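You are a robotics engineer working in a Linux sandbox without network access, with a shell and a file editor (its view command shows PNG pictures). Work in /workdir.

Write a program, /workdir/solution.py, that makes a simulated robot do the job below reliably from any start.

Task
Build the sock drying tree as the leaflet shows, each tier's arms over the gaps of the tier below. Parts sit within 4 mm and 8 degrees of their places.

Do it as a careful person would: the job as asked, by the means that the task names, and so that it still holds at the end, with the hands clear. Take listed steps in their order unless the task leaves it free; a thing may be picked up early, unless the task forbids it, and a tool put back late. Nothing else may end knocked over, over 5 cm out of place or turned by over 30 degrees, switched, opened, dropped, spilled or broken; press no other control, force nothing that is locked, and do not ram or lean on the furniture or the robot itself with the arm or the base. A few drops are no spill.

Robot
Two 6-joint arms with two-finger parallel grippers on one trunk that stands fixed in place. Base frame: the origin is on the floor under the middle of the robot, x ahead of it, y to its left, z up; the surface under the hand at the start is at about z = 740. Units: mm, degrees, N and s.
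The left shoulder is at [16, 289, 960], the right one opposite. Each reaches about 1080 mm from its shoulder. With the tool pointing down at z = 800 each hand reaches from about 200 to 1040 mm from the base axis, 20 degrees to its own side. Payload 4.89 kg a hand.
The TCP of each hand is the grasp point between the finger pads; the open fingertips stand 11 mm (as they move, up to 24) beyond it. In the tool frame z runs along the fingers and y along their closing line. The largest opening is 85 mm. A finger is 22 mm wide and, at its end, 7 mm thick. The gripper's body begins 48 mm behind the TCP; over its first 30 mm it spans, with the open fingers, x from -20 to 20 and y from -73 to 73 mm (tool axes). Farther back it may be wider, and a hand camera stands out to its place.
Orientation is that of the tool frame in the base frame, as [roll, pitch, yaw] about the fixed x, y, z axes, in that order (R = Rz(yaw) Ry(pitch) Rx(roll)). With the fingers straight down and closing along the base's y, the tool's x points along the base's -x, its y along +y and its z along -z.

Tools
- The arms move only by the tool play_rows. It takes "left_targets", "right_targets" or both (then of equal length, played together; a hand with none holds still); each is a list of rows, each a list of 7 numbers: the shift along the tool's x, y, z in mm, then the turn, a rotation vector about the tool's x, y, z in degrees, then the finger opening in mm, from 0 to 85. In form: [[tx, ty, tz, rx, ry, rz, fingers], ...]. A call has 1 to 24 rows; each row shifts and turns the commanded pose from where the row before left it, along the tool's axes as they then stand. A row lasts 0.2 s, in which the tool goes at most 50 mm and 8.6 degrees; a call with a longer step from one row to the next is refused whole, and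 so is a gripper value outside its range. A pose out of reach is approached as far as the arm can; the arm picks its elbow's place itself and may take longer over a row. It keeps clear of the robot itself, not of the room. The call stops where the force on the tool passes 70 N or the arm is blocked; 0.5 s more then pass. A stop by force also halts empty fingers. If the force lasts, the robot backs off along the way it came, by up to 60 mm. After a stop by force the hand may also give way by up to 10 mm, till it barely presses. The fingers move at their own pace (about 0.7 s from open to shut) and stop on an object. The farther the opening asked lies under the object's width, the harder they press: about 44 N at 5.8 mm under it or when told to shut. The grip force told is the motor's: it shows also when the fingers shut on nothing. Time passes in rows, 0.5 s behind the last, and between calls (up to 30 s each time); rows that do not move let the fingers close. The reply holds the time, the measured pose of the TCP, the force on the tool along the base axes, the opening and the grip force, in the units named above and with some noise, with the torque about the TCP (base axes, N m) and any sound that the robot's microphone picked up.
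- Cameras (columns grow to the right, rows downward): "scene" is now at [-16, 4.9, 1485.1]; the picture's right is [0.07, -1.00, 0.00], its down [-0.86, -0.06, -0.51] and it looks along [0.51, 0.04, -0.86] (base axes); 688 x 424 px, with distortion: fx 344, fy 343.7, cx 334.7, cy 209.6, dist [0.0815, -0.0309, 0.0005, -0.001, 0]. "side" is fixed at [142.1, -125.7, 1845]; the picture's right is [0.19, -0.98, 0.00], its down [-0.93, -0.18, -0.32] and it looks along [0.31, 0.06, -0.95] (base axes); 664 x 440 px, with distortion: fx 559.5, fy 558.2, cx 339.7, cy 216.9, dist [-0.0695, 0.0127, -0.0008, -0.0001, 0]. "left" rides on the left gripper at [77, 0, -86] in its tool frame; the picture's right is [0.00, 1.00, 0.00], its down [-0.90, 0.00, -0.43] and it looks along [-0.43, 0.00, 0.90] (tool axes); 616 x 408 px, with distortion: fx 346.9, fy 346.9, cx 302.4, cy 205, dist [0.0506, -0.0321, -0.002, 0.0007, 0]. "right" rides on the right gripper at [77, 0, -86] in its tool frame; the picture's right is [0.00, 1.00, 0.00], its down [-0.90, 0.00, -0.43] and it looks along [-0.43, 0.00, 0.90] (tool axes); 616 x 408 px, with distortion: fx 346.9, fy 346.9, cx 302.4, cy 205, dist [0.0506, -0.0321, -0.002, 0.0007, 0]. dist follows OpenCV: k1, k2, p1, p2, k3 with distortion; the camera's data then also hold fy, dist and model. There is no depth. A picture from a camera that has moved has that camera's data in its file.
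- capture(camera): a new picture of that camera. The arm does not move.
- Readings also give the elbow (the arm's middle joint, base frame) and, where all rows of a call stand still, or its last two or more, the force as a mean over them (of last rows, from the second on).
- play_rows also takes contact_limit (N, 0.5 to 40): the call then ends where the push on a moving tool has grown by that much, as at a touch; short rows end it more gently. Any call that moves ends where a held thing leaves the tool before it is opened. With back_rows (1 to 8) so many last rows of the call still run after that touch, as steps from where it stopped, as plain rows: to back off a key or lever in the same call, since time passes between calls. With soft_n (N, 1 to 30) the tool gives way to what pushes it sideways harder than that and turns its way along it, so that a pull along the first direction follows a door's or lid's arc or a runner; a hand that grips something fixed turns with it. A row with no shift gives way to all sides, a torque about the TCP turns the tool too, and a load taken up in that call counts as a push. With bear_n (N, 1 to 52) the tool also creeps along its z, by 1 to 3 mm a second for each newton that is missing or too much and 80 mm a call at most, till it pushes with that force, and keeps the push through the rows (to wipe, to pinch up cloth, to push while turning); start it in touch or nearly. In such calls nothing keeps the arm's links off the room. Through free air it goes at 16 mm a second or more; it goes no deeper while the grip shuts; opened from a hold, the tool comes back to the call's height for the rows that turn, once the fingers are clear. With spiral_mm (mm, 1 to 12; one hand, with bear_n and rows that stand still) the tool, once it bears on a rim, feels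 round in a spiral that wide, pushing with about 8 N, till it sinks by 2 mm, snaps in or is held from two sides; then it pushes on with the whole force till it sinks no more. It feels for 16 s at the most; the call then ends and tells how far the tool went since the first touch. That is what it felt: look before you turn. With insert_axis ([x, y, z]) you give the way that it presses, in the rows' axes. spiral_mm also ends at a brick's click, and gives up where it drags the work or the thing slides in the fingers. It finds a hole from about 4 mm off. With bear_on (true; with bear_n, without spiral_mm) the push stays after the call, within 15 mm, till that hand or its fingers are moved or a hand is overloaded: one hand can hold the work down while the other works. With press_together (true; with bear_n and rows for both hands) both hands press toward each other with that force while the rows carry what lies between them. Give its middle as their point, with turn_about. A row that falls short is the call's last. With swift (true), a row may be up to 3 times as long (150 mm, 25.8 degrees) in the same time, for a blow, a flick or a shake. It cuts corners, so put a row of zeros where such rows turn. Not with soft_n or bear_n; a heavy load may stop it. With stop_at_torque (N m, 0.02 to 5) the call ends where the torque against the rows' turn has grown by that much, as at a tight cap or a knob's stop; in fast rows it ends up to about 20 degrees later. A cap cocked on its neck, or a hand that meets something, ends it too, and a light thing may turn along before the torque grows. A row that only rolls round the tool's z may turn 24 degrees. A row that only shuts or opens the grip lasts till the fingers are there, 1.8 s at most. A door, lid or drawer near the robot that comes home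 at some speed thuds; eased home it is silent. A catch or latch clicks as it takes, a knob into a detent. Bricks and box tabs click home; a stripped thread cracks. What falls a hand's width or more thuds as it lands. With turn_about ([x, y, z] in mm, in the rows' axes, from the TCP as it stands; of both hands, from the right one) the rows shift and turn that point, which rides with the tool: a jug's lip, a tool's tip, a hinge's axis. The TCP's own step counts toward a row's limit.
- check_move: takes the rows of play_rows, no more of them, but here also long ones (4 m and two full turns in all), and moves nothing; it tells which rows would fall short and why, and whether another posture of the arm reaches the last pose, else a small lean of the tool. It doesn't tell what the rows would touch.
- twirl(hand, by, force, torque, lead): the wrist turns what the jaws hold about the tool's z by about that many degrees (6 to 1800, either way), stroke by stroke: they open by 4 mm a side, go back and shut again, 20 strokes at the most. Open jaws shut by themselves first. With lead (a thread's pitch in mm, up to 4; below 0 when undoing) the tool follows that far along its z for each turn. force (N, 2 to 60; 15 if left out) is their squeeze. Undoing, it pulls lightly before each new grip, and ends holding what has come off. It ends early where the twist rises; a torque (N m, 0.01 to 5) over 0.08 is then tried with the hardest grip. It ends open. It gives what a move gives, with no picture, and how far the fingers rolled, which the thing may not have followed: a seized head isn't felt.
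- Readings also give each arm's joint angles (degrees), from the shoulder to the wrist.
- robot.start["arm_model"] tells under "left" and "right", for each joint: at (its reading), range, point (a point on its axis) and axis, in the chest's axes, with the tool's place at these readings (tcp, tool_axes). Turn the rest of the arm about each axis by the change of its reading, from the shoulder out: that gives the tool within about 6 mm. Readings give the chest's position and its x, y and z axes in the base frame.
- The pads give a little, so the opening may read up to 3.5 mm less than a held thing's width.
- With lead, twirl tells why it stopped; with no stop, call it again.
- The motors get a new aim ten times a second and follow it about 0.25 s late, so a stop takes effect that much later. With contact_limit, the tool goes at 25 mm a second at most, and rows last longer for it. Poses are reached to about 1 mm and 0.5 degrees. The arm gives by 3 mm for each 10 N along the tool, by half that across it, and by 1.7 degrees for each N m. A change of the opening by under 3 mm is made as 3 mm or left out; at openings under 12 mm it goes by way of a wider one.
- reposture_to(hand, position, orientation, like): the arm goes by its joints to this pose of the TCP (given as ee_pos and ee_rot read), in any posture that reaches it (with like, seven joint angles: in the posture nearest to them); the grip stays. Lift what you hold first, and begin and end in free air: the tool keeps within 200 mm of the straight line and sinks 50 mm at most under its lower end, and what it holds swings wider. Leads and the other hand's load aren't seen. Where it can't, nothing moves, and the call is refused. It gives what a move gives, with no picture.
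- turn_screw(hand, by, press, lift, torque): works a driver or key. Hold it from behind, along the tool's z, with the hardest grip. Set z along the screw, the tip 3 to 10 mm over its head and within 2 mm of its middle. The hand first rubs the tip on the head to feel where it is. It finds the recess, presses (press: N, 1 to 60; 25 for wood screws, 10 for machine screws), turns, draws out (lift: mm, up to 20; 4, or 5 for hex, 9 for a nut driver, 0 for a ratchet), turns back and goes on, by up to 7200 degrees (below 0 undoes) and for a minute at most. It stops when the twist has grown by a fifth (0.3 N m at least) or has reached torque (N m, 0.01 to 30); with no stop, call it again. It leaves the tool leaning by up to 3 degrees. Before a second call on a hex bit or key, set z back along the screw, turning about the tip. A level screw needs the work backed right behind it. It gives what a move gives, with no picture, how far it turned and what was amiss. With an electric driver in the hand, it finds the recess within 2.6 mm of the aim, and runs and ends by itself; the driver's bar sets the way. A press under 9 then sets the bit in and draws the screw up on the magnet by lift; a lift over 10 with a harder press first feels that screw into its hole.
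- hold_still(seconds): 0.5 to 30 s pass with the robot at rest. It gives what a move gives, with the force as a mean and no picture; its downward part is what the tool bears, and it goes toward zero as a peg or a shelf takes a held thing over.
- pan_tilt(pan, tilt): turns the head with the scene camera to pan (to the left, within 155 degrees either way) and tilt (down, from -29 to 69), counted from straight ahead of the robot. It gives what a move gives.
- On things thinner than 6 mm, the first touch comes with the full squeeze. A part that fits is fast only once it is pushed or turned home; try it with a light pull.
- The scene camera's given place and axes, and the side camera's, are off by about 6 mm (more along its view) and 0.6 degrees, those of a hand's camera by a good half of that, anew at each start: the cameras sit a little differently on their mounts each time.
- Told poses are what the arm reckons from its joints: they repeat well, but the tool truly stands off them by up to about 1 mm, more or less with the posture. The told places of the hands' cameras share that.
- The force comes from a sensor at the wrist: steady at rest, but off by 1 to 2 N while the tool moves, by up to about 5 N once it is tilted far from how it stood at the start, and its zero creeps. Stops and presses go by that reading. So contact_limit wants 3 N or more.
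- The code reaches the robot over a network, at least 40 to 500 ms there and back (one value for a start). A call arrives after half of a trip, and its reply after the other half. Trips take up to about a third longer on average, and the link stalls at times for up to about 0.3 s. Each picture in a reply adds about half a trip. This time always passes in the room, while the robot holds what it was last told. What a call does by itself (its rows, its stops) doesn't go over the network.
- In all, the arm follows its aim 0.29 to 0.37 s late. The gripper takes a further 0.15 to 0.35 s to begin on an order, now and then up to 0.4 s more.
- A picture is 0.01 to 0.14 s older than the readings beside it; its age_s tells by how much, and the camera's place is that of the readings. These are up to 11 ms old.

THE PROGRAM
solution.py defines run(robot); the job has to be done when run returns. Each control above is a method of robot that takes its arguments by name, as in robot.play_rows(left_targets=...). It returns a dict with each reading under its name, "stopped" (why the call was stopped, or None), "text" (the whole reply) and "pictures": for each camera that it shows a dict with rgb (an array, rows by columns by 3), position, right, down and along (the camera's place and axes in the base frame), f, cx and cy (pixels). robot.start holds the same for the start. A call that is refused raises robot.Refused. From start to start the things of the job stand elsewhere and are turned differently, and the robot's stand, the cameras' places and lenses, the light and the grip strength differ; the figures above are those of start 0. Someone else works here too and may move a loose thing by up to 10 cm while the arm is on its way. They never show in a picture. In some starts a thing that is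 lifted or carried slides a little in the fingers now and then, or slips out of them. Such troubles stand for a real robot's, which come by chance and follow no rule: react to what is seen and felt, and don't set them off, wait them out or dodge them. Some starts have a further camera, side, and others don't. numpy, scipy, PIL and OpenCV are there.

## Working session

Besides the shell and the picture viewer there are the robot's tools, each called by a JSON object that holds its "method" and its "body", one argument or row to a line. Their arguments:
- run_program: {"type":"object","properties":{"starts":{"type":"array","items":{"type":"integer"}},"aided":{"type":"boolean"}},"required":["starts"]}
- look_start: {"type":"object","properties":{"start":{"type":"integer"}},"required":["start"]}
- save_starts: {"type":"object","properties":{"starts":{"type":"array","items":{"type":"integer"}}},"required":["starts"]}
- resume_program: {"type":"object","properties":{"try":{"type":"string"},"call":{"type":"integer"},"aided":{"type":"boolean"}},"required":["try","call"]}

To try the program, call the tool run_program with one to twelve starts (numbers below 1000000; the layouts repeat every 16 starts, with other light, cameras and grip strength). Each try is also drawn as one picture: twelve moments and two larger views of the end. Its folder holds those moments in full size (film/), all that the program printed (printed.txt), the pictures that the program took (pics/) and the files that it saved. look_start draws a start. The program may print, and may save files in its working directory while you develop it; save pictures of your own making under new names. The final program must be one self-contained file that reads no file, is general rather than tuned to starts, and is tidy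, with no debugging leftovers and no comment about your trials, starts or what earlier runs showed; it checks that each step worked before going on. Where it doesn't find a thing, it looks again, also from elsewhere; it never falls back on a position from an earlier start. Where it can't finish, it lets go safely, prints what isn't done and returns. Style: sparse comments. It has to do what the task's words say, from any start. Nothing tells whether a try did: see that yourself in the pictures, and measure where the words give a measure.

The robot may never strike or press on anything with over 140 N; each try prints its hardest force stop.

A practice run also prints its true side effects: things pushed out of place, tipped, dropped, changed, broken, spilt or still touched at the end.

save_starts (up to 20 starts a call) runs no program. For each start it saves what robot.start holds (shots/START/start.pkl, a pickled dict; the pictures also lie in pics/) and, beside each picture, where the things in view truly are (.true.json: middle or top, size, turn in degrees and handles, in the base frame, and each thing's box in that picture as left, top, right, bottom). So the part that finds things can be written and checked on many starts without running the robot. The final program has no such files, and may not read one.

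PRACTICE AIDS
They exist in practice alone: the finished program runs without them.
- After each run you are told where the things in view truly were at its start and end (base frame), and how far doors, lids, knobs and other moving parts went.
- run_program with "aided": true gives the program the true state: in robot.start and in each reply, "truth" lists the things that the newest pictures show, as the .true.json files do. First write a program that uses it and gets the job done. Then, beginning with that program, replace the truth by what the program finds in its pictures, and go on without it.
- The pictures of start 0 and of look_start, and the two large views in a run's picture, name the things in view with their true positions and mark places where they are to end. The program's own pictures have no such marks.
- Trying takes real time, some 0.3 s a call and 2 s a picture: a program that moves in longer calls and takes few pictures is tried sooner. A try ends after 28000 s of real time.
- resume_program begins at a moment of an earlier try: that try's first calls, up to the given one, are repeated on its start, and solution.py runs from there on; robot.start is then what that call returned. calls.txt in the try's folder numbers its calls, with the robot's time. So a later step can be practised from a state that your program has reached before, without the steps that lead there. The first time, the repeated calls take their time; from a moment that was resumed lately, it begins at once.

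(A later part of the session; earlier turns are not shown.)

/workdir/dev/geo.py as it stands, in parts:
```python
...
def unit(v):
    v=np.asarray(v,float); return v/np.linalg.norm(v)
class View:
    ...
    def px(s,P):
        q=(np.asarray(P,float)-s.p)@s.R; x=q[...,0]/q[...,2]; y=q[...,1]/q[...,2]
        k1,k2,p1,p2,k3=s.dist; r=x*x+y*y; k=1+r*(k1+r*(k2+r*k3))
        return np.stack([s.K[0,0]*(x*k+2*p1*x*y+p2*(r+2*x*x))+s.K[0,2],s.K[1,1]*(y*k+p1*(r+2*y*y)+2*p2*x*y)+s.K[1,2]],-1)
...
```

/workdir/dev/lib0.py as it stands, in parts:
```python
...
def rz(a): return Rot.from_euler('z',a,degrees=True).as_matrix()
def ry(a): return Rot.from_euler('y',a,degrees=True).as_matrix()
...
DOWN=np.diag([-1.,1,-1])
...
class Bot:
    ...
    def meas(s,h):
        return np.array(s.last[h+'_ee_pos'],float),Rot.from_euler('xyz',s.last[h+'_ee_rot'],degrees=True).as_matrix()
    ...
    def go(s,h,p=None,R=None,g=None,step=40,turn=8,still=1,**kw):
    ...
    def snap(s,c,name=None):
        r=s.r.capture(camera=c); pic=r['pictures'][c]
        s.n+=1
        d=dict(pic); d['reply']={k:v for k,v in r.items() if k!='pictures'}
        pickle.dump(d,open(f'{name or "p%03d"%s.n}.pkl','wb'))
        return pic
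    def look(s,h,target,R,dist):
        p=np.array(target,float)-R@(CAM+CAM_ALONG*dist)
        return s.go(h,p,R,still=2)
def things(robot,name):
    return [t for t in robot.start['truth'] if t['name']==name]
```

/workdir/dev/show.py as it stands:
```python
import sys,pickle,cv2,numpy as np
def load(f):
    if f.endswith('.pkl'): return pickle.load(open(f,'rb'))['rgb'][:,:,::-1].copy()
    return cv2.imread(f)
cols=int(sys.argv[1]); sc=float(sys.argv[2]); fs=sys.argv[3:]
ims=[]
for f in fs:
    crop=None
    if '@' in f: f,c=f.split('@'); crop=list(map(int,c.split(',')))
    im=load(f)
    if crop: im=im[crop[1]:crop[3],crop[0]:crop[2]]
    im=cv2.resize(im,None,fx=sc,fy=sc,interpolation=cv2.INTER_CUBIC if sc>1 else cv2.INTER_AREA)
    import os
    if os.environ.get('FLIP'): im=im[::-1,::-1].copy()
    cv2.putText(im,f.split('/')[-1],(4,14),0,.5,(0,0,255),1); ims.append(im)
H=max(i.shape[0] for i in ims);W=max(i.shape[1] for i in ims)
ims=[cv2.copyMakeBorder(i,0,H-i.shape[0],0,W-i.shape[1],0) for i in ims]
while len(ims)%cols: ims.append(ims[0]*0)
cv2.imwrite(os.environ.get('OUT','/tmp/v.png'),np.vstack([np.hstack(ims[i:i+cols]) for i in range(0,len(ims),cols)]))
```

```bash
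cd /workdir/dev; cat >> geo.py <<'E'
def basis(n):
    n=unit(n); a=np.cross(n,[0,0,1.]) if abs(n[2])<.99 else np.array([0,1.,0]); a=unit(a); return a,np.cross(n,a)
def circle(c,n,r,k=48):
    a,b=basis(n); t=np.arange(k)*2*np.pi/k
    return c+r*(np.outer(np.cos(t),a)+np.outer(np.sin(t),b)), np.outer(-np.sin(t),a)+np.outer(np.cos(t),b)
def hexagon(c,yaw,a,k=6):
    P=[];T=[]
    for i in range(6):
        f=np.radians(yaw+60*i); n=np.array([np.cos(f),np.sin(f),0]); t=np.array([-n[1],n[0],0])
        for s in np.linspace(-.45,.45,k): P.append(c+a*(n+s*t)); T.append(t)
    return np.array(P),np.array(T)
def edges(v,P,T,w):
    if not hasattr(v,'g'): v.g=[gaussian_filter(np.sqrt(v.rgb[:,:,i].astype(float)),.6) for i in range(3)]
    u=v.px(P); t=v.px(P+.1*T)-u; t/=np.linalg.norm(t,axis=1)[:,None]+1e-9; n=np.c_[-t[:,1],t[:,0]]
    s=np.arange(-w,w+.01,.125); q=u[:,None]+s[None,:,None]*n[:,None]
    def smp(q): return np.stack([sum(map_coordinates(g,[q[...,1]+k*t[:,1:],q[...,0]+k*t[:,:1]],order=1) for k in (-1,0,1)) for g in v.g],-1)/3
    G=np.linalg.norm(smp(q+.5*n[:,None])-smp(q-.5*n[:,None]),axis=-1)
    i=G.argmax(1); ok=(i>0)&(i<len(s)-1); g=G.max(1)
    return u+s[i][:,None]*n,n,ok*np.clip(g/.8,0,1)
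def fit(views,model,x0,ws=(3,2,1.5,1.5),prior=None):
    x=np.array(x0,float)
    for w in ws:
        obs=[edges(v,*model(x,v),w) for v in views]
        def res(x):
            r=[]
            for v,o in zip(views,obs):
                P=model(x,v)[0]; r.append(((v.px(P)-o[0])*o[1]).sum(1)*o[2])
            return np.concatenate(r+([prior(x)] if prior else []))
        s=least_squares(res,x,loss='cauchy',f_scale=.4); x=s.x
    return x,np.median(abs(s.fun))
def draw(v,P,c=None,half=70,sc=4):
    u=v.px(P); c=u.mean(0) if c is None else c
    M=np.array([[sc,0,-(c[0]-half)*sc],[0,sc,-(c[1]-half)*sc]],float)
    im=cv2.warpAffine(v.rgb[:,:,::-1],M,(2*half*sc,2*half*sc),flags=cv2.INTER_CUBIC)
    for p in u@M[:,:2].T+M[:,2]: cv2.circle(im,(int(p[0]*16),int(p[1]*16)),14,(0,0,255),-1,cv2.LINE_AA,4)
    return im
E
cat > /tmp/a.py <<'E'
import sys; sys.path.insert(0,'/workdir/dev')
from geo import *
np.set_printoptions(precision=2,suppress=True)
D='/workdir/runs/002_start0/'
V={n:View(D+n+'.pkl') for n in 'foot0 foot1 stem0 stem1 stem2 fin0 fin1 arms0 arms1 arms2'.split()}
Z=np.array([0,0,1.])
def cat(L): return np.vstack([l[0] for l in L]),np.vstack([l[1] for l in L])
def stem(x,v):
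    c=x[:3]; L=[circle(c,Z,x[4])]
    if v is V['stem0']: L+=[hexagon(c,x[3],x[5]),hexagon(c-Z*1.6,x[3],x[6])]
    for k in range(3):
        if v is V['stem2'] and k<2: continue
        f=np.radians(x[3]+120*k); u=np.array([np.cos(f),np.sin(f),0]); e=np.radians(x[9]); n=u*np.cos(e)+Z*np.sin(e)
        m=c+u*x[7]-Z*x[8]; L+=[circle(m,n,x[10])]
        if v is V['stem2'] or (v is V['stem1'] and k==2): L+=[circle(m-n*1.2,n,x[11])]
    return cat(L)
S=[V['stem0'],V['stem1'],V['stem2']]
for e in (35,40,45):
    x,r=fit(S,stem,[480.3,244.4,823.1,-76,14,9.3,7.6,35.8,28.4,e,9.3,6.3]); print(x,r)
cv2.imwrite('/tmp/v.png',np.hstack([draw(v,stem(x,v)[0]) for v in S]))
def foot(x,v):
    c=x[:3]; L=[circle(c,Z,x[4]),hexagon(c,x[3],x[5]),circle(c-Z*x[7],Z,x[8],100)]
    if v is V['foot1']: L+=[hexagon(c-Z*1.6,x[3],x[6])]
    return cat(L)
S=[V['foot0'],V['foot1']]
x,r=fit(S,foot,[413.4,4.1,776.8,89,20,9.3,7.6,16,92],ws=(5,3,2,1.5)); print(x,r)
E
python3 /tmp/a.py
```

```text
[479.99 244.34 823.83 -76.27  13.91   9.15   7.56  35.93  29.06  46.35
   9.5    6.12] 0.1714548929678938
[479.98 244.34 823.84 -76.27  13.91   9.14   7.57  35.91  29.07  46.51
   9.51   6.13] 0.16631908447859184
[479.98 244.34 823.84 -76.27  13.91   9.14   7.56  35.91  29.08  46.49
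   9.51   6.13] 0.13336797660000377
[413.11   4.2  777.61  89.38  19.79   6.99   6.92  18.44  91.08] 0.24659829148387213
```

View /tmp/v.png

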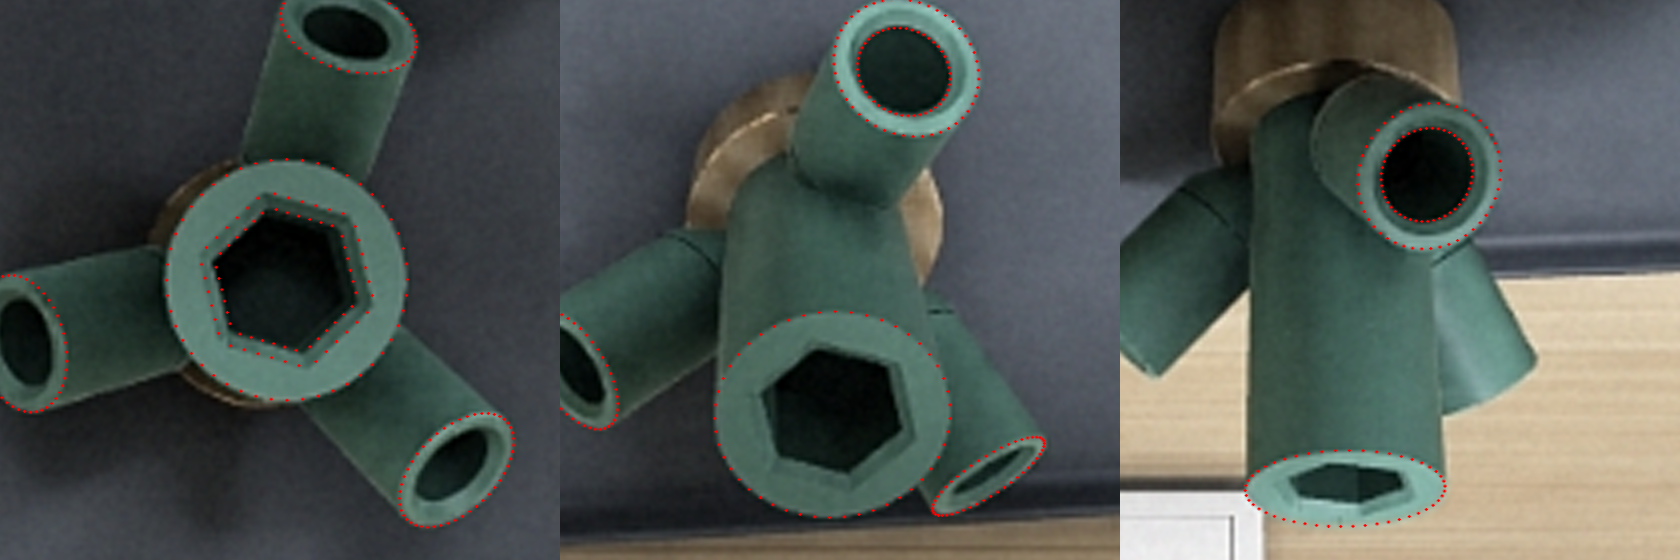

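```bash
cd /workdir/dev
cat > e2.py <<'E'
def rep(b,h,tag=''):
    L=b.last; print(tag,L['time_s'],L[h+'_ee_pos'],L[h+'_ee_rot'],'F',L[h+'_contact_force'],'T',L[h+'_torque'],'w',L[h+'_grip_width'],L[h+'_finger_force'],L['stopped'],{k:v for k,v in L.items() if not k.startswith(('left','right','chest','head','time','text','pictures','truth','stopped'))})
def run(robot):
    b=Bot(robot)
    foot=np.array([413.,2.3,776]); top=np.array([480.2,242.8,823])
    b.go('right',[430,-300,1000])
    b.look('right',foot+[0,0,40],rz(90)@ry(-50)@DOWN,200)
    b.go('left',top+[0,0,100],DOWN,g=45)
    b.go('left',top+[0,0,2],DOWN,g=45,step=15,still=3); b.snap('left','pre')
    b.go('left',g=0,still=5); rep(b,'left','grip'); b.snap('left','grip')
    for i in range(4):
        b.last=robot.play_rows(left_targets=[[0,0,-1,0,0,0,0]]+[[0,0,0,0,0,0,0]]*3); rep(b,'left','lift')
    b.p['left'],b.R['left']=b.meas('left')
    b.go('left',top+[0,0,70],DOWN,step=10,still=3); rep(b,'left','up'); b.snap('left','held')
    R=rz(-91+76.3)@DOWN
    b.go('left',foot+[0,0,110],R,still=3); b.snap('left','over0'); b.snap('right','side0')
    b.go('left',foot+[0,0,84],R,step=8,still=3); b.snap('left','over1'); b.snap('right','side1')
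    for i in range(30):
        b.last=robot.play_rows(left_targets=[[0,0,1.5,0,0,0,0]]+[[0,0,0,0,0,0,0]]*3); rep(b,'left','in%d'%i)
        if abs(b.last['left_contact_force'][2])>40: break
    print(b.last['text'])
    b.snap('left','over2'); b.snap('right','side2')
    b.last=robot.play_rows(left_targets=[[0,0,0,0,0,0,45]]*4); rep(b,'left','open')
    b.p['left'],b.R['left']=b.meas('left'); b.g['left']=45
    b.go('left',b.p['left']+[0,0,60]); b.snap('left','over3'); b.snap('right','side3')
E
cat lib0.py e2.py > ../solution.py
```

```text
(no output)
```

{"method": "run_program", "body": {
  "starts": [0],
  "aided": true
}}

```text
start 0: the program ran to its end; ended at 53 s after 39 calls; force stops 0; side effects: none; picture: runs/003_start0/film.png
truly, at the start (base frame, mm): drying tree foot middle [413.0, 2.0, 758.0], turned 89.0 degrees; tree stem middle [482.0, 235.0, 784.0], turned -76.0 degrees; wooden arm middle [275.0, -251.0, 762.0], turned 177.0 degrees; wooden arm middle [308.0, -253.0, 762.0], turned -3.0 degrees; wooden arm middle [340.0, -254.0, 762.0], turned -3.0 degrees; tree stem middle [390.0, 327.0, 784.0], turned -36.0 degrees; wooden arm middle [372.0, -256.0, 762.0], turned -3.0 degrees; wooden arm middle [403.0, -258.0, 762.0], turned -3.0 degrees; wooden arm middle [434.0, -259.0, 762.0], turned 177.0 degrees; tree stem middle [298.0, 223.0, 784.0], turned -106.0 degrees; wooden arm middle [467.0, -261.0, 762.0], turned -3.0 degrees; wooden arm middle [499.0, -262.0, 762.0], turned -3.0 degrees; wooden arm middle [530.0, -264.0, 762.0], turned 177.0 degrees; wooden finial middle [278.0, 340.0, 767.0], turned -86.0 degrees; drying tree leaflet middle [768.0, 17.0, 873.0], turned -90.0 degrees; grey dowel tray middle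 [403.0, -260.0, 751.0], turned -93.0 degrees
truly, at the end (base frame, mm): drying tree foot middle [413.0, 2.0, 758.0], turned 89.0 degrees; tree stem middle [359.0, -12.0, 776.0], turned -51.0 degrees; wooden arm middle [275.0, -251.0, 762.0], turned 177.0 degrees; wooden arm middle [308.0, -253.0, 762.0], turned -3.0 degrees; wooden arm middle [340.0, -254.0, 762.0], turned -3.0 degrees; tree stem middle [390.0, 327.0, 784.0], turned -36.0 degrees; wooden arm middle [372.0, -256.0, 762.0], turned -3.0 degrees; wooden arm middle [403.0, -258.0, 762.0], turned -3.0 degrees; wooden arm middle [434.0, -259.0, 762.0], turned 177.0 degrees; tree stem middle [298.0, 223.0, 784.0], turned -106.0 degrees; wooden arm middle [467.0, -261.0, 762.0], turned -3.0 degrees; wooden arm middle [499.0, -262.0, 762.0], turned -3.0 degrees; wooden arm middle [530.0, -264.0, 762.0], turned 177.0 degrees; wooden finial middle [278.0, 340.0, 767.0], turned -86.0 degrees; grey dowel tray middle [403.0, -260.0, 751.0], turned -93.0 degrees; grey stem tray middle [387.0, 282.0, 751.0], turned -86.0 degrees
 32.2 [413.8, 2.4, 860.3] [-180.0, 0.3, 165.3] F [-2.1, 0.6, 13.0] T [0.12, -0.01, 0.02] w 27.6 43.6 None {}
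in3 33.7 [414.2, 2.0, 860.3] [179.9, 0.1, 165.2] F [-1.4, -0.2, 14.5] T [0.02, -0.16, 0.01] w 27.6 43.8 None {}
in4 35.2 [414.1, 1.9, 860.3] [179.9, 0.2, 165.3] F [-2.1, 0.6, 19.3] T [-0.03, -0.17, 0.01] w 27.6 43.8 None {}
in5 36.6 [413.8, 1.4, 860.1] [179.9, 0.2, 165.3] F [-2.4, 0.8, 21.8] T [0.0, -0.15, 0.01] w 27.6 43.6 None {}
in6 38.2 [413.9, 1.1, 860.1] [179.9, 0.2, 165.2] F [-3.1, 1.0, 23.8] T [0.02, -0.17, 0.01] w 27.6 44.0 None {}
in7 39.7 [413.9, 1.3, 860.0] [-179.9, 0.3, 165.2] F [-3.9, 0.1, 29.0] T [-0.06, -0.17, 0.01] w 27.6 43.1 None {}
in8 41.2 [414.2, 0.9, 860.1] [-179.9, 0.3, 165.2] F [-3.7, 0.6, 31.1] T [-0.07, -0.05, 0.01] w 27.6 43.9 None {}
in9 42.6 [414.7, 0.6, 859.9] [-179.8, 0.4, 165.2] F [-3.5, 0.4, 35.0] T [-0.09, -0.02, 0.0] w 27.6 43.9 None {}
in10 44.1 [415.5, 0.4, 859.9] [-179.8, 0.6, 165.3] F [-3.2, 0.3, 36.4] T [-0.07, -0.11, 0.01] w 27.6 43.8 None {}
in11 45.6 [415.7, 0.5, 859.5] [-179.7, 0.8, 165.3] F [-2.9, -0.4, 38.7] T [-0.14, -0.22, 0.02] w 27.6 43.8 None {}
in12 47.1 [415.8, 0.4, 858.0] [-179.7, 0.8, 165.3] F [-2.6, -1.0, 39.2] T [-0.11, -0.17, 0.03] w 27.6 44.2 None {}
in13 48.6 [416.1, 0.4, 857.4] [-179.7, 0.8, 165.3] F [-3.0, -0.8, 43.0] T [-0.08, -0.23, 0.02] w 27.6 43.3 None {}
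time_s: 48.6
left_ee_pos: [416.1, 0.4, 857.4]
left_ee_rot: [-179.7, 0.8, 165.3]
left_contact_force: [-3.0, -0.8, 43.0]
left_mean force: [-3.42, -0.54, 43.1]
left_torque: [-0.08, -0.23, 0.02]
left_grip_width: 27.6
left_finger_force: 43.3
left_joint angles: [35.6, 19.3, 0.0, 113.0, 133.1, 90.0, 20.8]
left_elbow: [170.0, 332.8, 1361.0]
right_ee_pos: [411.7, -75.8, 870.4]
right_ee_rot: [179.9, 49.9, -90.2]
right_contact_force: [-1.7, -0.7, 2.0]
right_mean force: [-1.65, -0.46, 2.14]
right_torque: [-0.14, -0.04, -0.13]
right_grip_width: 85.2
right_finger_force: 0.1
right_joint angles: [4.0, 13.3, 0.0, 141.8, 159.8, 40.3, -83.7]
right_elbow: [157.0, -406.1, 1374.0]
left joints allow a turn about the tool's z of: [190.0, -150.0]
chest position: [-0.4, -0.1, 960.1]
chest axes: [[1.0, 0.0, 0.0006], [0.0, 1.0, 0.0], [-0.0006, 0.0, 1.0]]
head pan, tilt: [4.0, 59.5]
open 51.5 [415.7, 0.6, 857.6] [-179.7, 1.1, 165.3] F [-0.5, -0.4, 0.2] T [0.04, -0.08, 0.02] w 44.8 0.0 None {}
left go [4.157e+02 6.000e-01 9.176e+02] -> [414.6   2.3 899. ] err 18.71 rot 1.43 None F [-0.6, -0.1, 0.4] w 44.8 t 52.8 q [35.6, 15.5, 0.0, 110.0, 125.3, 90.2, 20.9] []
```

```bash
cd /workdir/runs/003_start0; cut -c1-170 printed.txt | sed -n 1,19p;  FLIP=1 python3 /workdir/dev/show.py 3 1 grip.pkl held.pkl over1.pkl side0.pkl side1.pkl side2.pkl
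```

```text
right go [ 430. -300. 1000.] -> [ 430.6 -299.6 1000.1] err 0.73 rot 0.00 None F [0.3, -0.7, -0.4] w 85.2 t 2.3 q [-2.1, -14.2, 0.0, 123.5, 109.4, 90.0, -2.1] []
right go [413.  -75.9 869.9] -> [412.2 -75.7 870.2] err 0.88 rot 0.17 None F [-1.6, -0.4, 2.2] w 85.2 t 6.0 q [4.0, 13.3, 0.0, 141.8, 159.8, 40.3, -83.7] []
left go [480.2 242.8 923. ] -> [479.7 243.  922.9] err 0.55 rot 0.14 None F [0.0, 0.0, 0.1] w 45.2 t 8.3 q [5.7, 1.4, 0.0, 122.7, 124.2, 89.9, 5.7] []
left go [480.2 242.8 825. ] -> [480.4 242.7 825. ] err 0.22 rot 0.10 None F [-0.5, 0.2, 0.8] w 45.2 t 11.0 q [5.8, 12.7, 0.0, 129.1, 141.8, 90.0, 5.7] []
left go [480.4 242.7 825. ] -> [480.4 242.7 825.1] err 0.10 rot 0.00 None F [-0.2, -0.1, 0.9] w 28.0 t 13.6 q [5.8, 12.6, 0.0, 129.1, 141.8, 90.0, 5.7] []
grip 13.6 [480.4, 242.7, 825.1] [-180.0, 0.1, 180.0] F [-0.2, -0.1, 0.9] T [0.0, -0.03, 0.02] w 28.0 43.7 None {}
lift 15.2 [480.3, 242.4, 825.9] [-180.0, 0.1, 180.0] F [-0.4, -0.1, 0.1] T [0.01, -0.06, 0.02] w 28.0 44.3 None {}
lift 16.7 [480.5, 242.7, 826.9] [-180.0, 0.1, 180.0] F [-0.3, 0.0, -0.3] T [0.0, -0.04, 0.01] w 28.0 43.5 None {}
lift 18.2 [480.3, 242.8, 827.8] [-180.0, 0.1, 180.0] F [-0.5, -0.4, -0.9] T [0.05, -0.06, 0.01] w 28.0 44.5 None {}
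lift 19.7 [480.4, 242.6, 828.5] [-180.0, 0.1, 180.0] F [-0.9, -0.3, -1.0] T [0.04, -0.11, 0.01] w 28.0 43.9 None {}
left go [480.2 242.8 893. ] -> [480.5 242.6 893.5] err 0.62 rot 0.32 None F [-0.1, -0.1, -0.7] w 28.0 t 22.4 q [5.7, 4.5, 0.0, 124.7, 128.8, 89.9, 5.7] []
up 22.4 [480.5, 242.6, 893.5] [-179.9, -0.3, -180.0] F [-0.1, -0.1, -0.7] T [0.0, -0.03, 0.0] w 28.0 44.0 None {}
left go [413.    2.3 886. ] -> [413.    1.9 885.3] err 0.81 rot 0.20 None F [0.2, 0.7, -0.2] w 27.6 t 25.2 q [35.7, 16.4, 0.0, 111.4, 128.1, 90.1, 20.9] []
left go [413.    2.3 860. ] -> [413.4   3.1 860.4] err 0.98 rot 0.20 None F [-0.2, -0.1, 1.6] w 28.0 t 27.5 q [35.6, 18.7, 0.0, 112.9, 131.8, 90.1, 20.8] []
in0 29.2 [413.4, 3.0, 860.3] [-180.0, 0.2, 165.3] F [-0.9, 0.2, 5.5] T [0.09, -0.02, 0.01] w 28.0 43.7 None {}
in1 30.7 [413.6, 2.8, 860.3] [-180.0, 0.3, 165.3] F [-1.5, 0.7, 8.0] T [0.09, -0.04, 0.02] w 28.0 43.9 None {}
in2 32.2 [413.8, 2.4, 860.3] [-180.0, 0.3, 165.3] F [-2.1, 0.6, 13.0] T [0.12, -0.01, 0.02] w 27.6 43.6 None {}
in3 33.7 [414.2, 2.0, 860.3] [179.9, 0.1, 165.2] F [-1.4, -0.2, 14.5] T [0.02, -0.16, 0.01] w 27.6 43.8 None {}
in4 35.2 [414.1, 1.9, 860.3] [179.9, 0.2, 165.3] F [-2.1, 0.6, 19.3] T [-0.03, -0.17, 0.01] w 27.6 43.8 None {}
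```

View /tmp/v.png

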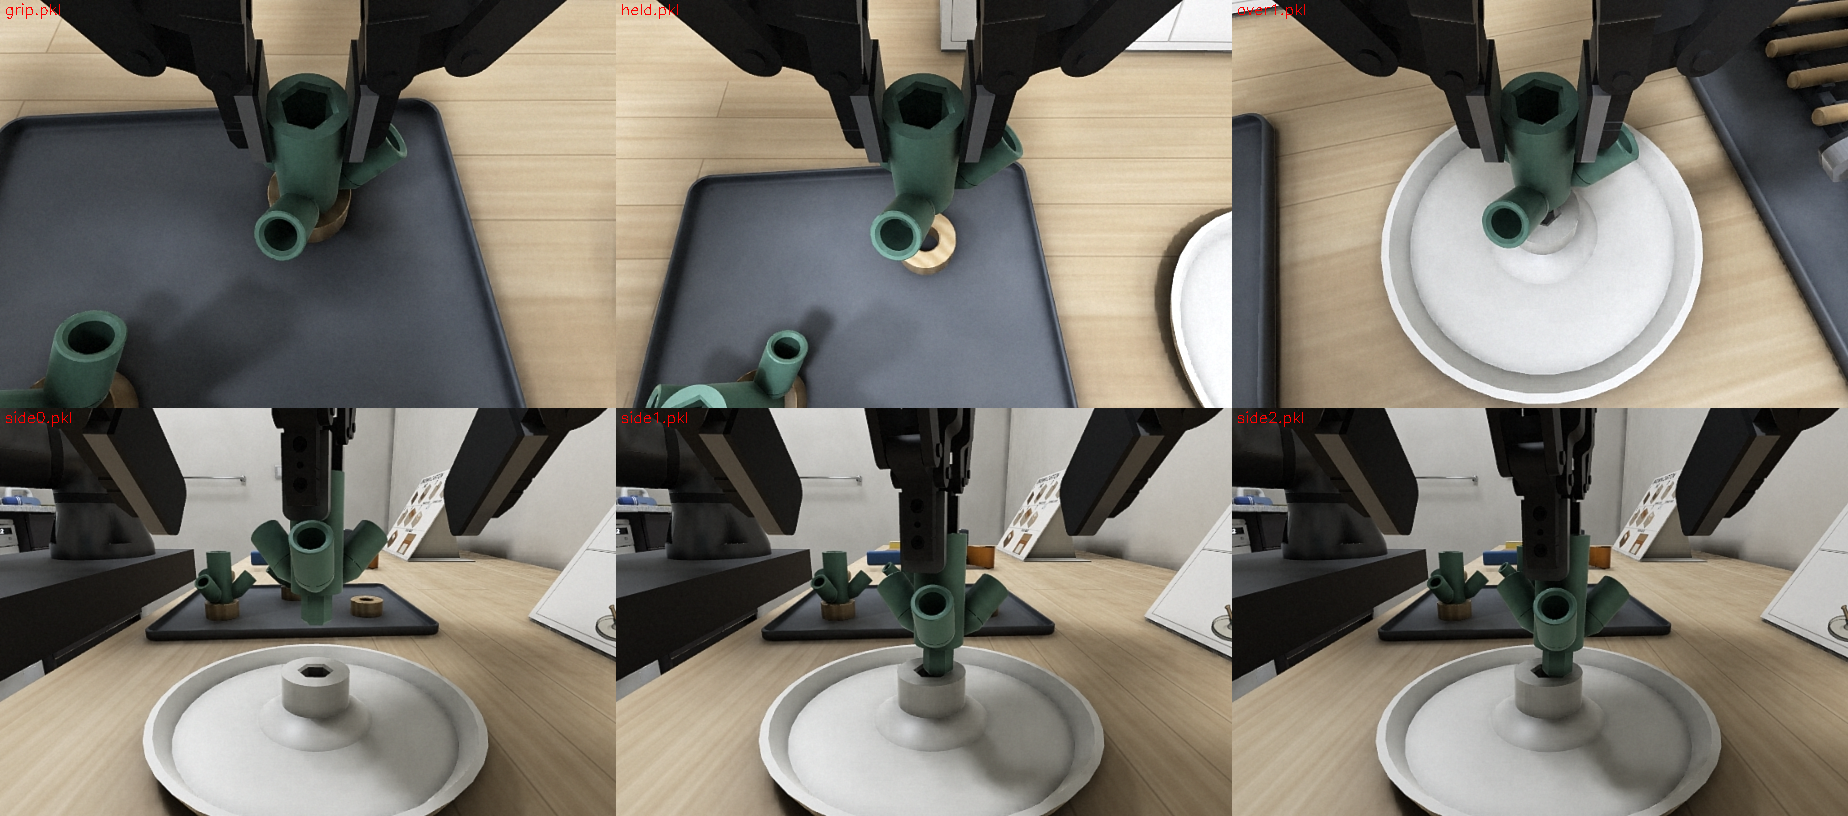

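```bash
cd /workdir/dev
cat > lib1.py <<'E'
def rep(b,h,tag=''):
    L=b.last; print(tag,L['time_s'],L[h+'_ee_pos'],L[h+'_ee_rot'],'F',L.get(h+'_mean force',L[h+'_contact_force']),'T',L[h+'_torque'],'w',L[h+'_grip_width'],L['stopped'],{k:v for k,v in L.items() if not k.startswith(('left','right','chest','head','time','text','pictures','truth','stopped'))})
def step(b,h,d,g=None,n=3,**kw):
    g=b.g[h] if g is None else g; b.g[h]=g
    t=b.R[h].T@np.array(d,float)
    b.last=b.r.play_rows(**{h+'_targets':[[*map(float,t),0,0,0,g]]+[[0,0,0,0,0,0,g]]*n},**kw)
    b.p[h]=b.p[h]+d
def force(b,h): return np.array(b.last.get(h+'_mean force',b.last[h+'_contact_force']))
def fine(b,h,p,R):
    for i in range(3):
        b.go(h,p,R,step=10,still=2)
        if np.linalg.norm(b.p[h]-p)<.35: break
Z=np.array([0,0,1.])
E
cat > e3.py <<'E'
def run(robot):
    b=Bot(robot)
    f=things(robot,'drying tree foot')[0]; s=sorted(things(robot,'tree stem'),key=lambda t:-t['centre'][0])[0]
    foot=np.array(f['centre'])+18*Z; top=np.array(s['handles'][0])+11*Z
    b.go('right',[foot[0],-300,1000])
    b.look('right',foot+[0,0,40],rz(90)@ry(-50)@DOWN,200)
    b.go('left',top+[0,0,150],DOWN,g=45)
    fine(b,'left',top+[0,0,2],DOWN)
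    b.go('left',g=0,still=3); rep(b,'left','grip'); b.snap('left','grip')
    b.go('left',top+[0,0,70],DOWN,step=10,still=3)
    d=(f['yaw']-s['yaw']+30)%60-30
    R=rz(d)@DOWN; print('yaw',s['yaw']+d)
    b.go('left',foot+[0,0,110],R,still=3)
    fine(b,'left',foot+[0,0,84],R); b.snap('left','over1'); b.snap('right','side1')
    for i in range(30):
        step(b,'left',-1.5*Z); rep(b,'left','in%d'%i)
        if force(b,'left')[2]>32: break
    b.snap('left','over2'); b.snap('right','side2')
    for i in range(30):
        step(b,'left',2*Z); rep(b,'left','out%d'%i)
        if force(b,'left')[2]<3: break
    step(b,'left',0*Z,g=45)
    b.go('left',b.p['left']+[0,0,60]); b.snap('left','over3'); b.snap('right','side3')
E
cat lib0.py lib1.py e3.py > ../solution.py
```

```text
(no output)
```

{"method": "run_program", "body": {
  "starts": [3],
  "aided": true
}}

```text
start 3: the program ran to its end; ended at 87 s after 51 calls; force stops 0; side effects: none; picture: runs/004_start3/film.png
truly, at the start (base frame, mm): drying tree foot middle [439.0, 4.0, 758.0], turned -13.0 degrees; tree stem middle [532.0, 284.0, 784.0], turned -80.0 degrees; wooden arm middle [333.0, -248.0, 762.0], turned -180.0 degrees; wooden arm middle [367.0, -248.0, 762.0], turned 0.0 degrees; wooden arm middle [399.0, -248.0, 762.0], turned 0.0 degrees; tree stem middle [447.0, 381.0, 784.0], turned -40.0 degrees; wooden arm middle [431.0, -248.0, 762.0], turned 0.0 degrees; wooden arm middle [463.0, -248.0, 762.0], turned 0.0 degrees; wooden arm middle [493.0, -248.0, 762.0], turned -180.0 degrees; tree stem middle [348.0, 284.0, 784.0], turned -110.0 degrees; wooden arm middle [527.0, -248.0, 762.0], turned 0.0 degrees; wooden arm middle [559.0, -248.0, 762.0], turned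 0.0 degrees; wooden arm middle [589.0, -248.0, 762.0], turned -180.0 degrees; wooden finial middle [335.0, 401.0, 767.0], turned -90.0 degrees; grey dowel tray middle [462.0, -250.0, 751.0], turned -90.0 degrees; drying tree leaflet middle [826.0, -17.0, 873.0], turned -90.0 degrees
truly, at the end (base frame, mm): drying tree foot middle [439.0, 4.0, 758.0], turned -13.0 degrees; tree stem middle [441.0, -4.0, 797.0], turned -73.0 degrees; wooden arm middle [333.0, -248.0, 762.0], turned -180.0 degrees; wooden arm middle [367.0, -248.0, 762.0], turned 0.0 degrees; wooden arm middle [399.0, -248.0, 762.0], turned 0.0 degrees; tree stem middle [447.0, 381.0, 784.0], turned -40.0 degrees; wooden arm middle [431.0, -248.0, 762.0], turned 0.0 degrees; wooden arm middle [463.0, -248.0, 762.0], turned 0.0 degrees; wooden arm middle [493.0, -248.0, 762.0], turned -180.0 degrees; tree stem middle [348.0, 284.0, 784.0], turned -110.0 degrees; wooden arm middle [527.0, -248.0, 762.0], turned 0.0 degrees; wooden arm middle [559.0, -248.0, 762.0], turned 0.0 degrees; wooden arm middle [589.0, -248.0, 762.0], turned -180.0 degrees; wooden finial middle [335.0, 401.0, 767.0], turned -90.0 degrees; grey dowel tray middle [462.0, -250.0, 751.0], turned -90.0 degrees; grey stem tray middle [440.0, 337.0, 751.0], turned -90.0 degrees
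11, 0.0] w 27.6 None {}
in9 47.1 [439.0, 4.3, 844.7] [180.0, 0.1, -173.0] F [2.09, 1.52, 0.17] T [0.12, -0.24, 0.01] w 27.6 None {}
in10 48.8 [439.3, 4.4, 843.7] [180.0, -0.2, -173.0] F [1.02, 0.35, 0.05] T [0.06, -0.12, 0.01] w 27.6 None {}
in11 50.5 [438.9, 4.5, 842.1] [-179.9, 0.0, -173.0] F [2.34, 0.74, 0.65] T [0.09, -0.22, 0.0] w 27.6 None {}
in12 52.2 [438.9, 4.2, 840.4] [180.0, 0.0, -173.0] F [1.91, 1.26, 0.52] T [0.12, -0.22, -0.01] w 27.6 None {}
in13 54.0 [438.9, 4.2, 839.1] [180.0, 0.0, -173.0] F [2.14, 0.59, 0.21] T [0.17, -0.18, 0.0] w 27.6 None {}
in14 55.7 [439.0, 4.6, 837.5] [-179.9, -0.2, -173.0] F [1.34, 0.16, 1.78] T [0.13, -0.05, 0.0] w 27.6 None {}
in15 57.5 [438.9, 4.3, 837.6] [179.8, -0.1, -173.0] F [1.8, 2.76, 5.66] T [0.23, -0.05, -0.01] w 27.6 None {}
in16 59.2 [438.9, 4.4, 837.5] [-180.0, -0.1, -173.0] F [1.98, 1.75, 7.67] T [0.18, -0.03, 0.0] w 27.6 None {}
in17 60.9 [439.0, 4.4, 837.5] [-180.0, -0.2, -173.0] F [1.34, 2.06, 12.31] T [0.19, -0.02, 0.0] w 27.6 None {}
in18 62.6 [439.0, 4.4, 837.5] [-180.0, -0.2, -173.0] F [0.85, 2.44, 14.99] T [0.22, 0.06, -0.01] w 27.6 None {}
in19 64.3 [439.1, 4.3, 837.5] [-180.0, -0.2, -173.0] F [0.01, 3.13, 19.83] T [0.22, 0.12, -0.02] w 27.6 None {}
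in20 66.1 [439.2, 4.3, 837.5] [-180.0, -0.2, -173.0] F [-0.54, 3.59, 22.36] T [0.24, 0.12, -0.01] w 27.6 None {}
in21 67.8 [439.2, 4.2, 837.4] [-180.0, -0.2, -173.0] F [-1.64, 4.42, 27.09] T [0.27, 0.12, -0.01] w 27.6 None {}
in22 69.5 [439.3, 3.9, 837.5] [-180.0, -0.1, -173.0] F [-2.26, 4.98, 29.7] T [0.26, 0.12, -0.01] w 27.6 None {}
in23 71.2 [439.5, 3.8, 836.7] [-180.0, 0.0, -173.0] F [-3.03, 5.56, 32.22] T [0.29, 0.07, -0.01] w 27.6 None {}
out0 73.7 [439.5, 3.8, 836.7] [-180.0, 0.0, -173.0] F [-2.4, 4.94, 27.51] T [0.23, 0.0, -0.02] w 27.6 None {}
out1 75.4 [439.5, 3.8, 836.7] [-180.0, 0.0, -173.0] F [-1.51, 4.12, 22.61] T [0.2, 0.02, -0.01] w 27.6 None {}
out2 77.2 [439.5, 3.8, 836.7] [-179.9, 0.0, -173.0] F [-0.6, 3.31, 17.6] T [0.2, -0.05, -0.01] w 27.6 None {}
out3 78.9 [439.5, 3.8, 836.7] [-179.9, 0.0, -173.0] F [0.4, 2.48, 12.63] T [0.16, -0.09, 0.01] w 27.6 None {}
out4 80.6 [439.4, 3.8, 836.7] [-179.9, 0.0, -173.0] F [1.4, 1.67, 7.85] T [0.14, -0.11, 0.01] w 27.6 None {}
out5 82.3 [439.3, 3.9, 836.7] [-179.9, 0.0, -173.0] F [2.31, 0.73, 2.85] T [0.1, -0.18, 0.01] w 27.6 None {}
left go [438.9   4.5 895.9] -> [438.8   3.7 895.6] err 0.86 rot 0.10 None F [-0.5, 0.1, -0.1] w 44.8 t 86.4 q [33.8, 17.5, 0.0, 108.0, 125.3, 89.6, 40.8] []
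```

```bash
cd /workdir/runs/004_start3; grep -E "^(in|out|yaw|grip)" printed.txt | cut -c1-190 ;  FLIP=1 python3 /workdir/dev/show.py 3 2 side1.pkl@160,50,460,330 side2.pkl@160,50,460,330 side3.pkl@160,50,460,330; tail -3 calls.txt
```

```text
grip 17.4 [531.2, 292.0, 824.7] [180.0, 0.0, 180.0] F [-0.17, -0.28, 0.29] T [0.05, -0.02, 0.01] w 27.6 None {}
yaw -73.0
in0 31.5 [438.9, 4.1, 857.8] [-179.9, -0.3, -173.0] F [-0.35, -0.13, -0.84] T [0.03, -0.07, 0.01] w 27.6 None {}
in1 33.2 [438.8, 4.3, 856.9] [-179.9, -0.3, -173.0] F [-0.35, -0.21, -0.87] T [0.04, -0.06, 0.0] w 27.6 None {}
in2 35.0 [438.8, 4.2, 855.7] [-179.9, -0.3, -173.0] F [-0.3, -0.41, -0.7] T [0.09, -0.07, 0.0] w 27.6 None {}
in3 36.7 [438.8, 4.1, 853.4] [-179.9, -0.3, -173.0] F [-0.31, -0.2, -0.58] T [0.04, -0.06, 0.0] w 27.6 None {}
in4 38.4 [439.1, 4.3, 852.7] [-180.0, -0.2, -173.0] F [0.15, 0.39, 0.46] T [0.07, -0.13, 0.01] w 27.6 None {}
in5 40.1 [439.0, 4.3, 852.4] [180.0, 0.0, -173.0] F [1.64, 1.07, 3.66] T [0.13, -0.24, 0.0] w 27.6 None {}
in6 41.9 [438.9, 4.5, 849.5] [180.0, 0.1, -173.0] F [2.21, 0.57, 0.49] T [0.13, -0.31, -0.01] w 27.6 None {}
in7 43.6 [439.1, 4.4, 847.5] [180.0, 0.0, -173.0] F [1.85, 1.1, 0.35] T [0.19, -0.22, -0.01] w 27.6 None {}
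in8 45.4 [439.1, 4.3, 846.4] [180.0, -0.2, -173.0] F [1.14, 0.38, 0.16] T [0.09, -0.11, 0.0] w 27.6 None {}
in9 47.1 [439.0, 4.3, 844.7] [180.0, 0.1, -173.0] F [2.09, 1.52, 0.17] T [0.12, -0.24, 0.01] w 27.6 None {}
in10 48.8 [439.3, 4.4, 843.7] [180.0, -0.2, -173.0] F [1.02, 0.35, 0.05] T [0.06, -0.12, 0.01] w 27.6 None {}
in11 50.5 [438.9, 4.5, 842.1] [-179.9, 0.0, -173.0] F [2.34, 0.74, 0.65] T [0.09, -0.22, 0.0] w 27.6 None {}
in12 52.2 [438.9, 4.2, 840.4] [180.0, 0.0, -173.0] F [1.91, 1.26, 0.52] T [0.12, -0.22, -0.01] w 27.6 None {}
in13 54.0 [438.9, 4.2, 839.1] [180.0, 0.0, -173.0] F [2.14, 0.59, 0.21] T [0.17, -0.18, 0.0] w 27.6 None {}
in14 55.7 [439.0, 4.6, 837.5] [-179.9, -0.2, -173.0] F [1.34, 0.16, 1.78] T [0.13, -0.05, 0.0] w 27.6 None {}
in15 57.5 [438.9, 4.3, 837.6] [179.8, -0.1, -173.0] F [1.8, 2.76, 5.66] T [0.23, -0.05, -0.01] w 27.6 None {}
in16 59.2 [438.9, 4.4, 837.5] [-180.0, -0.1, -173.0] F [1.98, 1.75, 7.67] T [0.18, -0.03, 0.0] w 27.6 None {}
in17 60.9 [439.0, 4.4, 837.5] [-180.0, -0.2, -173.0] F [1.34, 2.06, 12.31] T [0.19, -0.02, 0.0] w 27.6 None {}
in18 62.6 [439.0, 4.4, 837.5] [-180.0, -0.2, -173.0] F [0.85, 2.44, 14.99] T [0.22, 0.06, -0.01] w 27.6 None {}
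in19 64.3 [439.1, 4.3, 837.5] [-180.0, -0.2, -173.0] F [0.01, 3.13, 19.83] T [0.22, 0.12, -0.02] w 27.6 None {}
in20 66.1 [439.2, 4.3, 837.5] [-180.0, -0.2, -173.0] F [-0.54, 3.59, 22.36] T [0.24, 0.12, -0.01] w 27.6 None {}
in21 67.8 [439.2, 4.2, 837.4] [-180.0, -0.2, -173.0] F [-1.64, 4.42, 27.09] T [0.27, 0.12, -0.01] w 27.6 None {}
in22 69.5 [439.3, 3.9, 837.5] [-180.0, -0.1, -173.0] F [-2.26, 4.98, 29.7] T [0.26, 0.12, -0.01] w 27.6 None {}
in23 71.2 [439.5, 3.8, 836.7] [-180.0, 0.0, -173.0] F [-3.03, 5.56, 32.22] T [0.29, 0.07, -0.01] w 27.6 None {}
out0 73.7 [439.5, 3.8, 836.7] [-180.0, 0.0, -173.0] F [-2.4, 4.94, 27.51] T [0.23, 0.0, -0.02] w 27.6 None {}
out1 75.4 [439.5, 3.8, 836.7] [-180.0, 0.0, -173.0] F [-1.51, 4.12, 22.61] T [0.2, 0.02, -0.01] w 27.6 None {}
out2 77.2 [439.5, 3.8, 836.7] [-179.9, 0.0, -173.0] F [-0.6, 3.31, 17.6] T [0.2, -0.05, -0.01] w 27.6 None {}
out3 78.9 [439.5, 3.8, 836.7] [-179.9, 0.0, -173.0] F [0.4, 2.48, 12.63] T [0.16, -0.09, 0.01] w 27.6 None {}
out4 80.6 [439.4, 3.8, 836.7] [-179.9, 0.0, -173.0] F [1.4, 1.67, 7.85] T [0.14, -0.11, 0.01] w 27.6 None {}
out5 82.3 [439.3, 3.9, 836.7] [-179.9, 0.0, -173.0] F [2.31, 0.73, 2.85] T [0.1, -0.18, 0.01] w 27.6 None {}
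49 86.4 s play_rows
50 86.7 s capture
51 87.0 s capture
```

View /tmp/v.png

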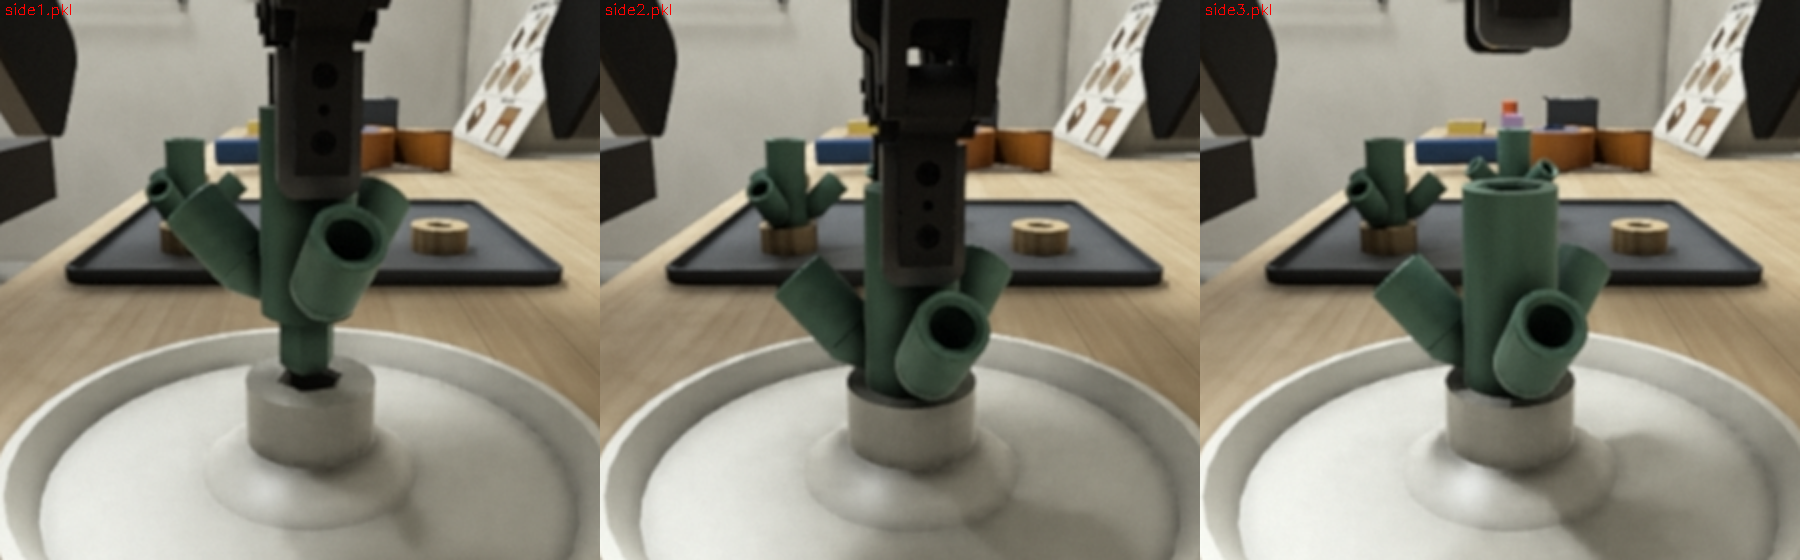

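```bash
cd /workdir/dev
cat > e4.py <<'E'
def run(robot):
    b=Bot(robot)
    top=np.array([439.,4,836]); az=-73
    u=np.array([np.cos(np.radians(az)),np.sin(np.radians(az)),0]); n=unit(u+Z)
    mouth=top+36*u-29*Z
    b.go('left',[439,200,1000],DOWN,g=85)
    b.look('left',mouth+[0,0,10],rz(-55)@ry(-35)@DOWN,250)
    b.go('right',[400,-250,950])
    d=np.array([0,1.,0]); zt=unit(d-Z); xt=unit(d+Z); Rp=np.array([xt,np.cross(zt,xt),zt]).T
    tip=np.array([431,-182.,762]); G=tip-66*d
    b.go('right',G-15*zt+90*Z,Rp,g=24,still=3); b.snap('right','a_pre'); 
    fine(b,'right',G-15*zt+30*Z,Rp); b.snap('right','a_pre2')
    fine(b,'right',G-15*zt,Rp); rep(b,'right','down'); b.snap('right','a_pre3')
    b.go('right',g=0,still=3); rep(b,'right','grip'); b.snap('right','a_grip')
    b.go('right',b.p['right']+40*Z,step=8); b.snap('right','a_held')
    b.go('right',b.p['right']+110*Z)
    zt=-Z; xt=-u; R=np.array([xt,np.cross(zt,xt),zt]).T
    P=mouth+66*n-15*zt
    b.go('right',P+40*n,R,still=3); b.snap('right','a_over0'); b.snap('left','a_side0')
    fine(b,'right',P+5*n,R); b.snap('right','a_over1'); b.snap('left','a_side1')
    f0=force(b,'right')
    for i in range(30):
        step(b,'right',-1.5*n,n=3); F=force(b,'right')-f0; print(i,'depth %.1f'%((P-b.meas('right')[0])@n),'Fax %.1f'%(F@n),F.round(1),b.last['right_ee_pos'],b.last['right_torque'],[k for k in b.last if 'sound' in k or 'hear' in k])
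        if F@n>12: break
    b.snap('right','a_over2'); b.snap('left','a_side2')
    for i in range(30):
        step(b,'right',1.5*n); F=force(b,'right')-f0; print(i,'depth %.1f'%((P-b.meas('right')[0])@n),'Fax %.1f'%(F@n),F.round(1))
        if F@n<2: break
    step(b,'right',0*Z,g=30)
    b.go('right',b.p['right']+[0,0,60]); b.snap('right','a_over3'); b.snap('left','a_side3')
E
cat lib0.py lib1.py e4.py > ../solution.py
```

```text
(no output)
```

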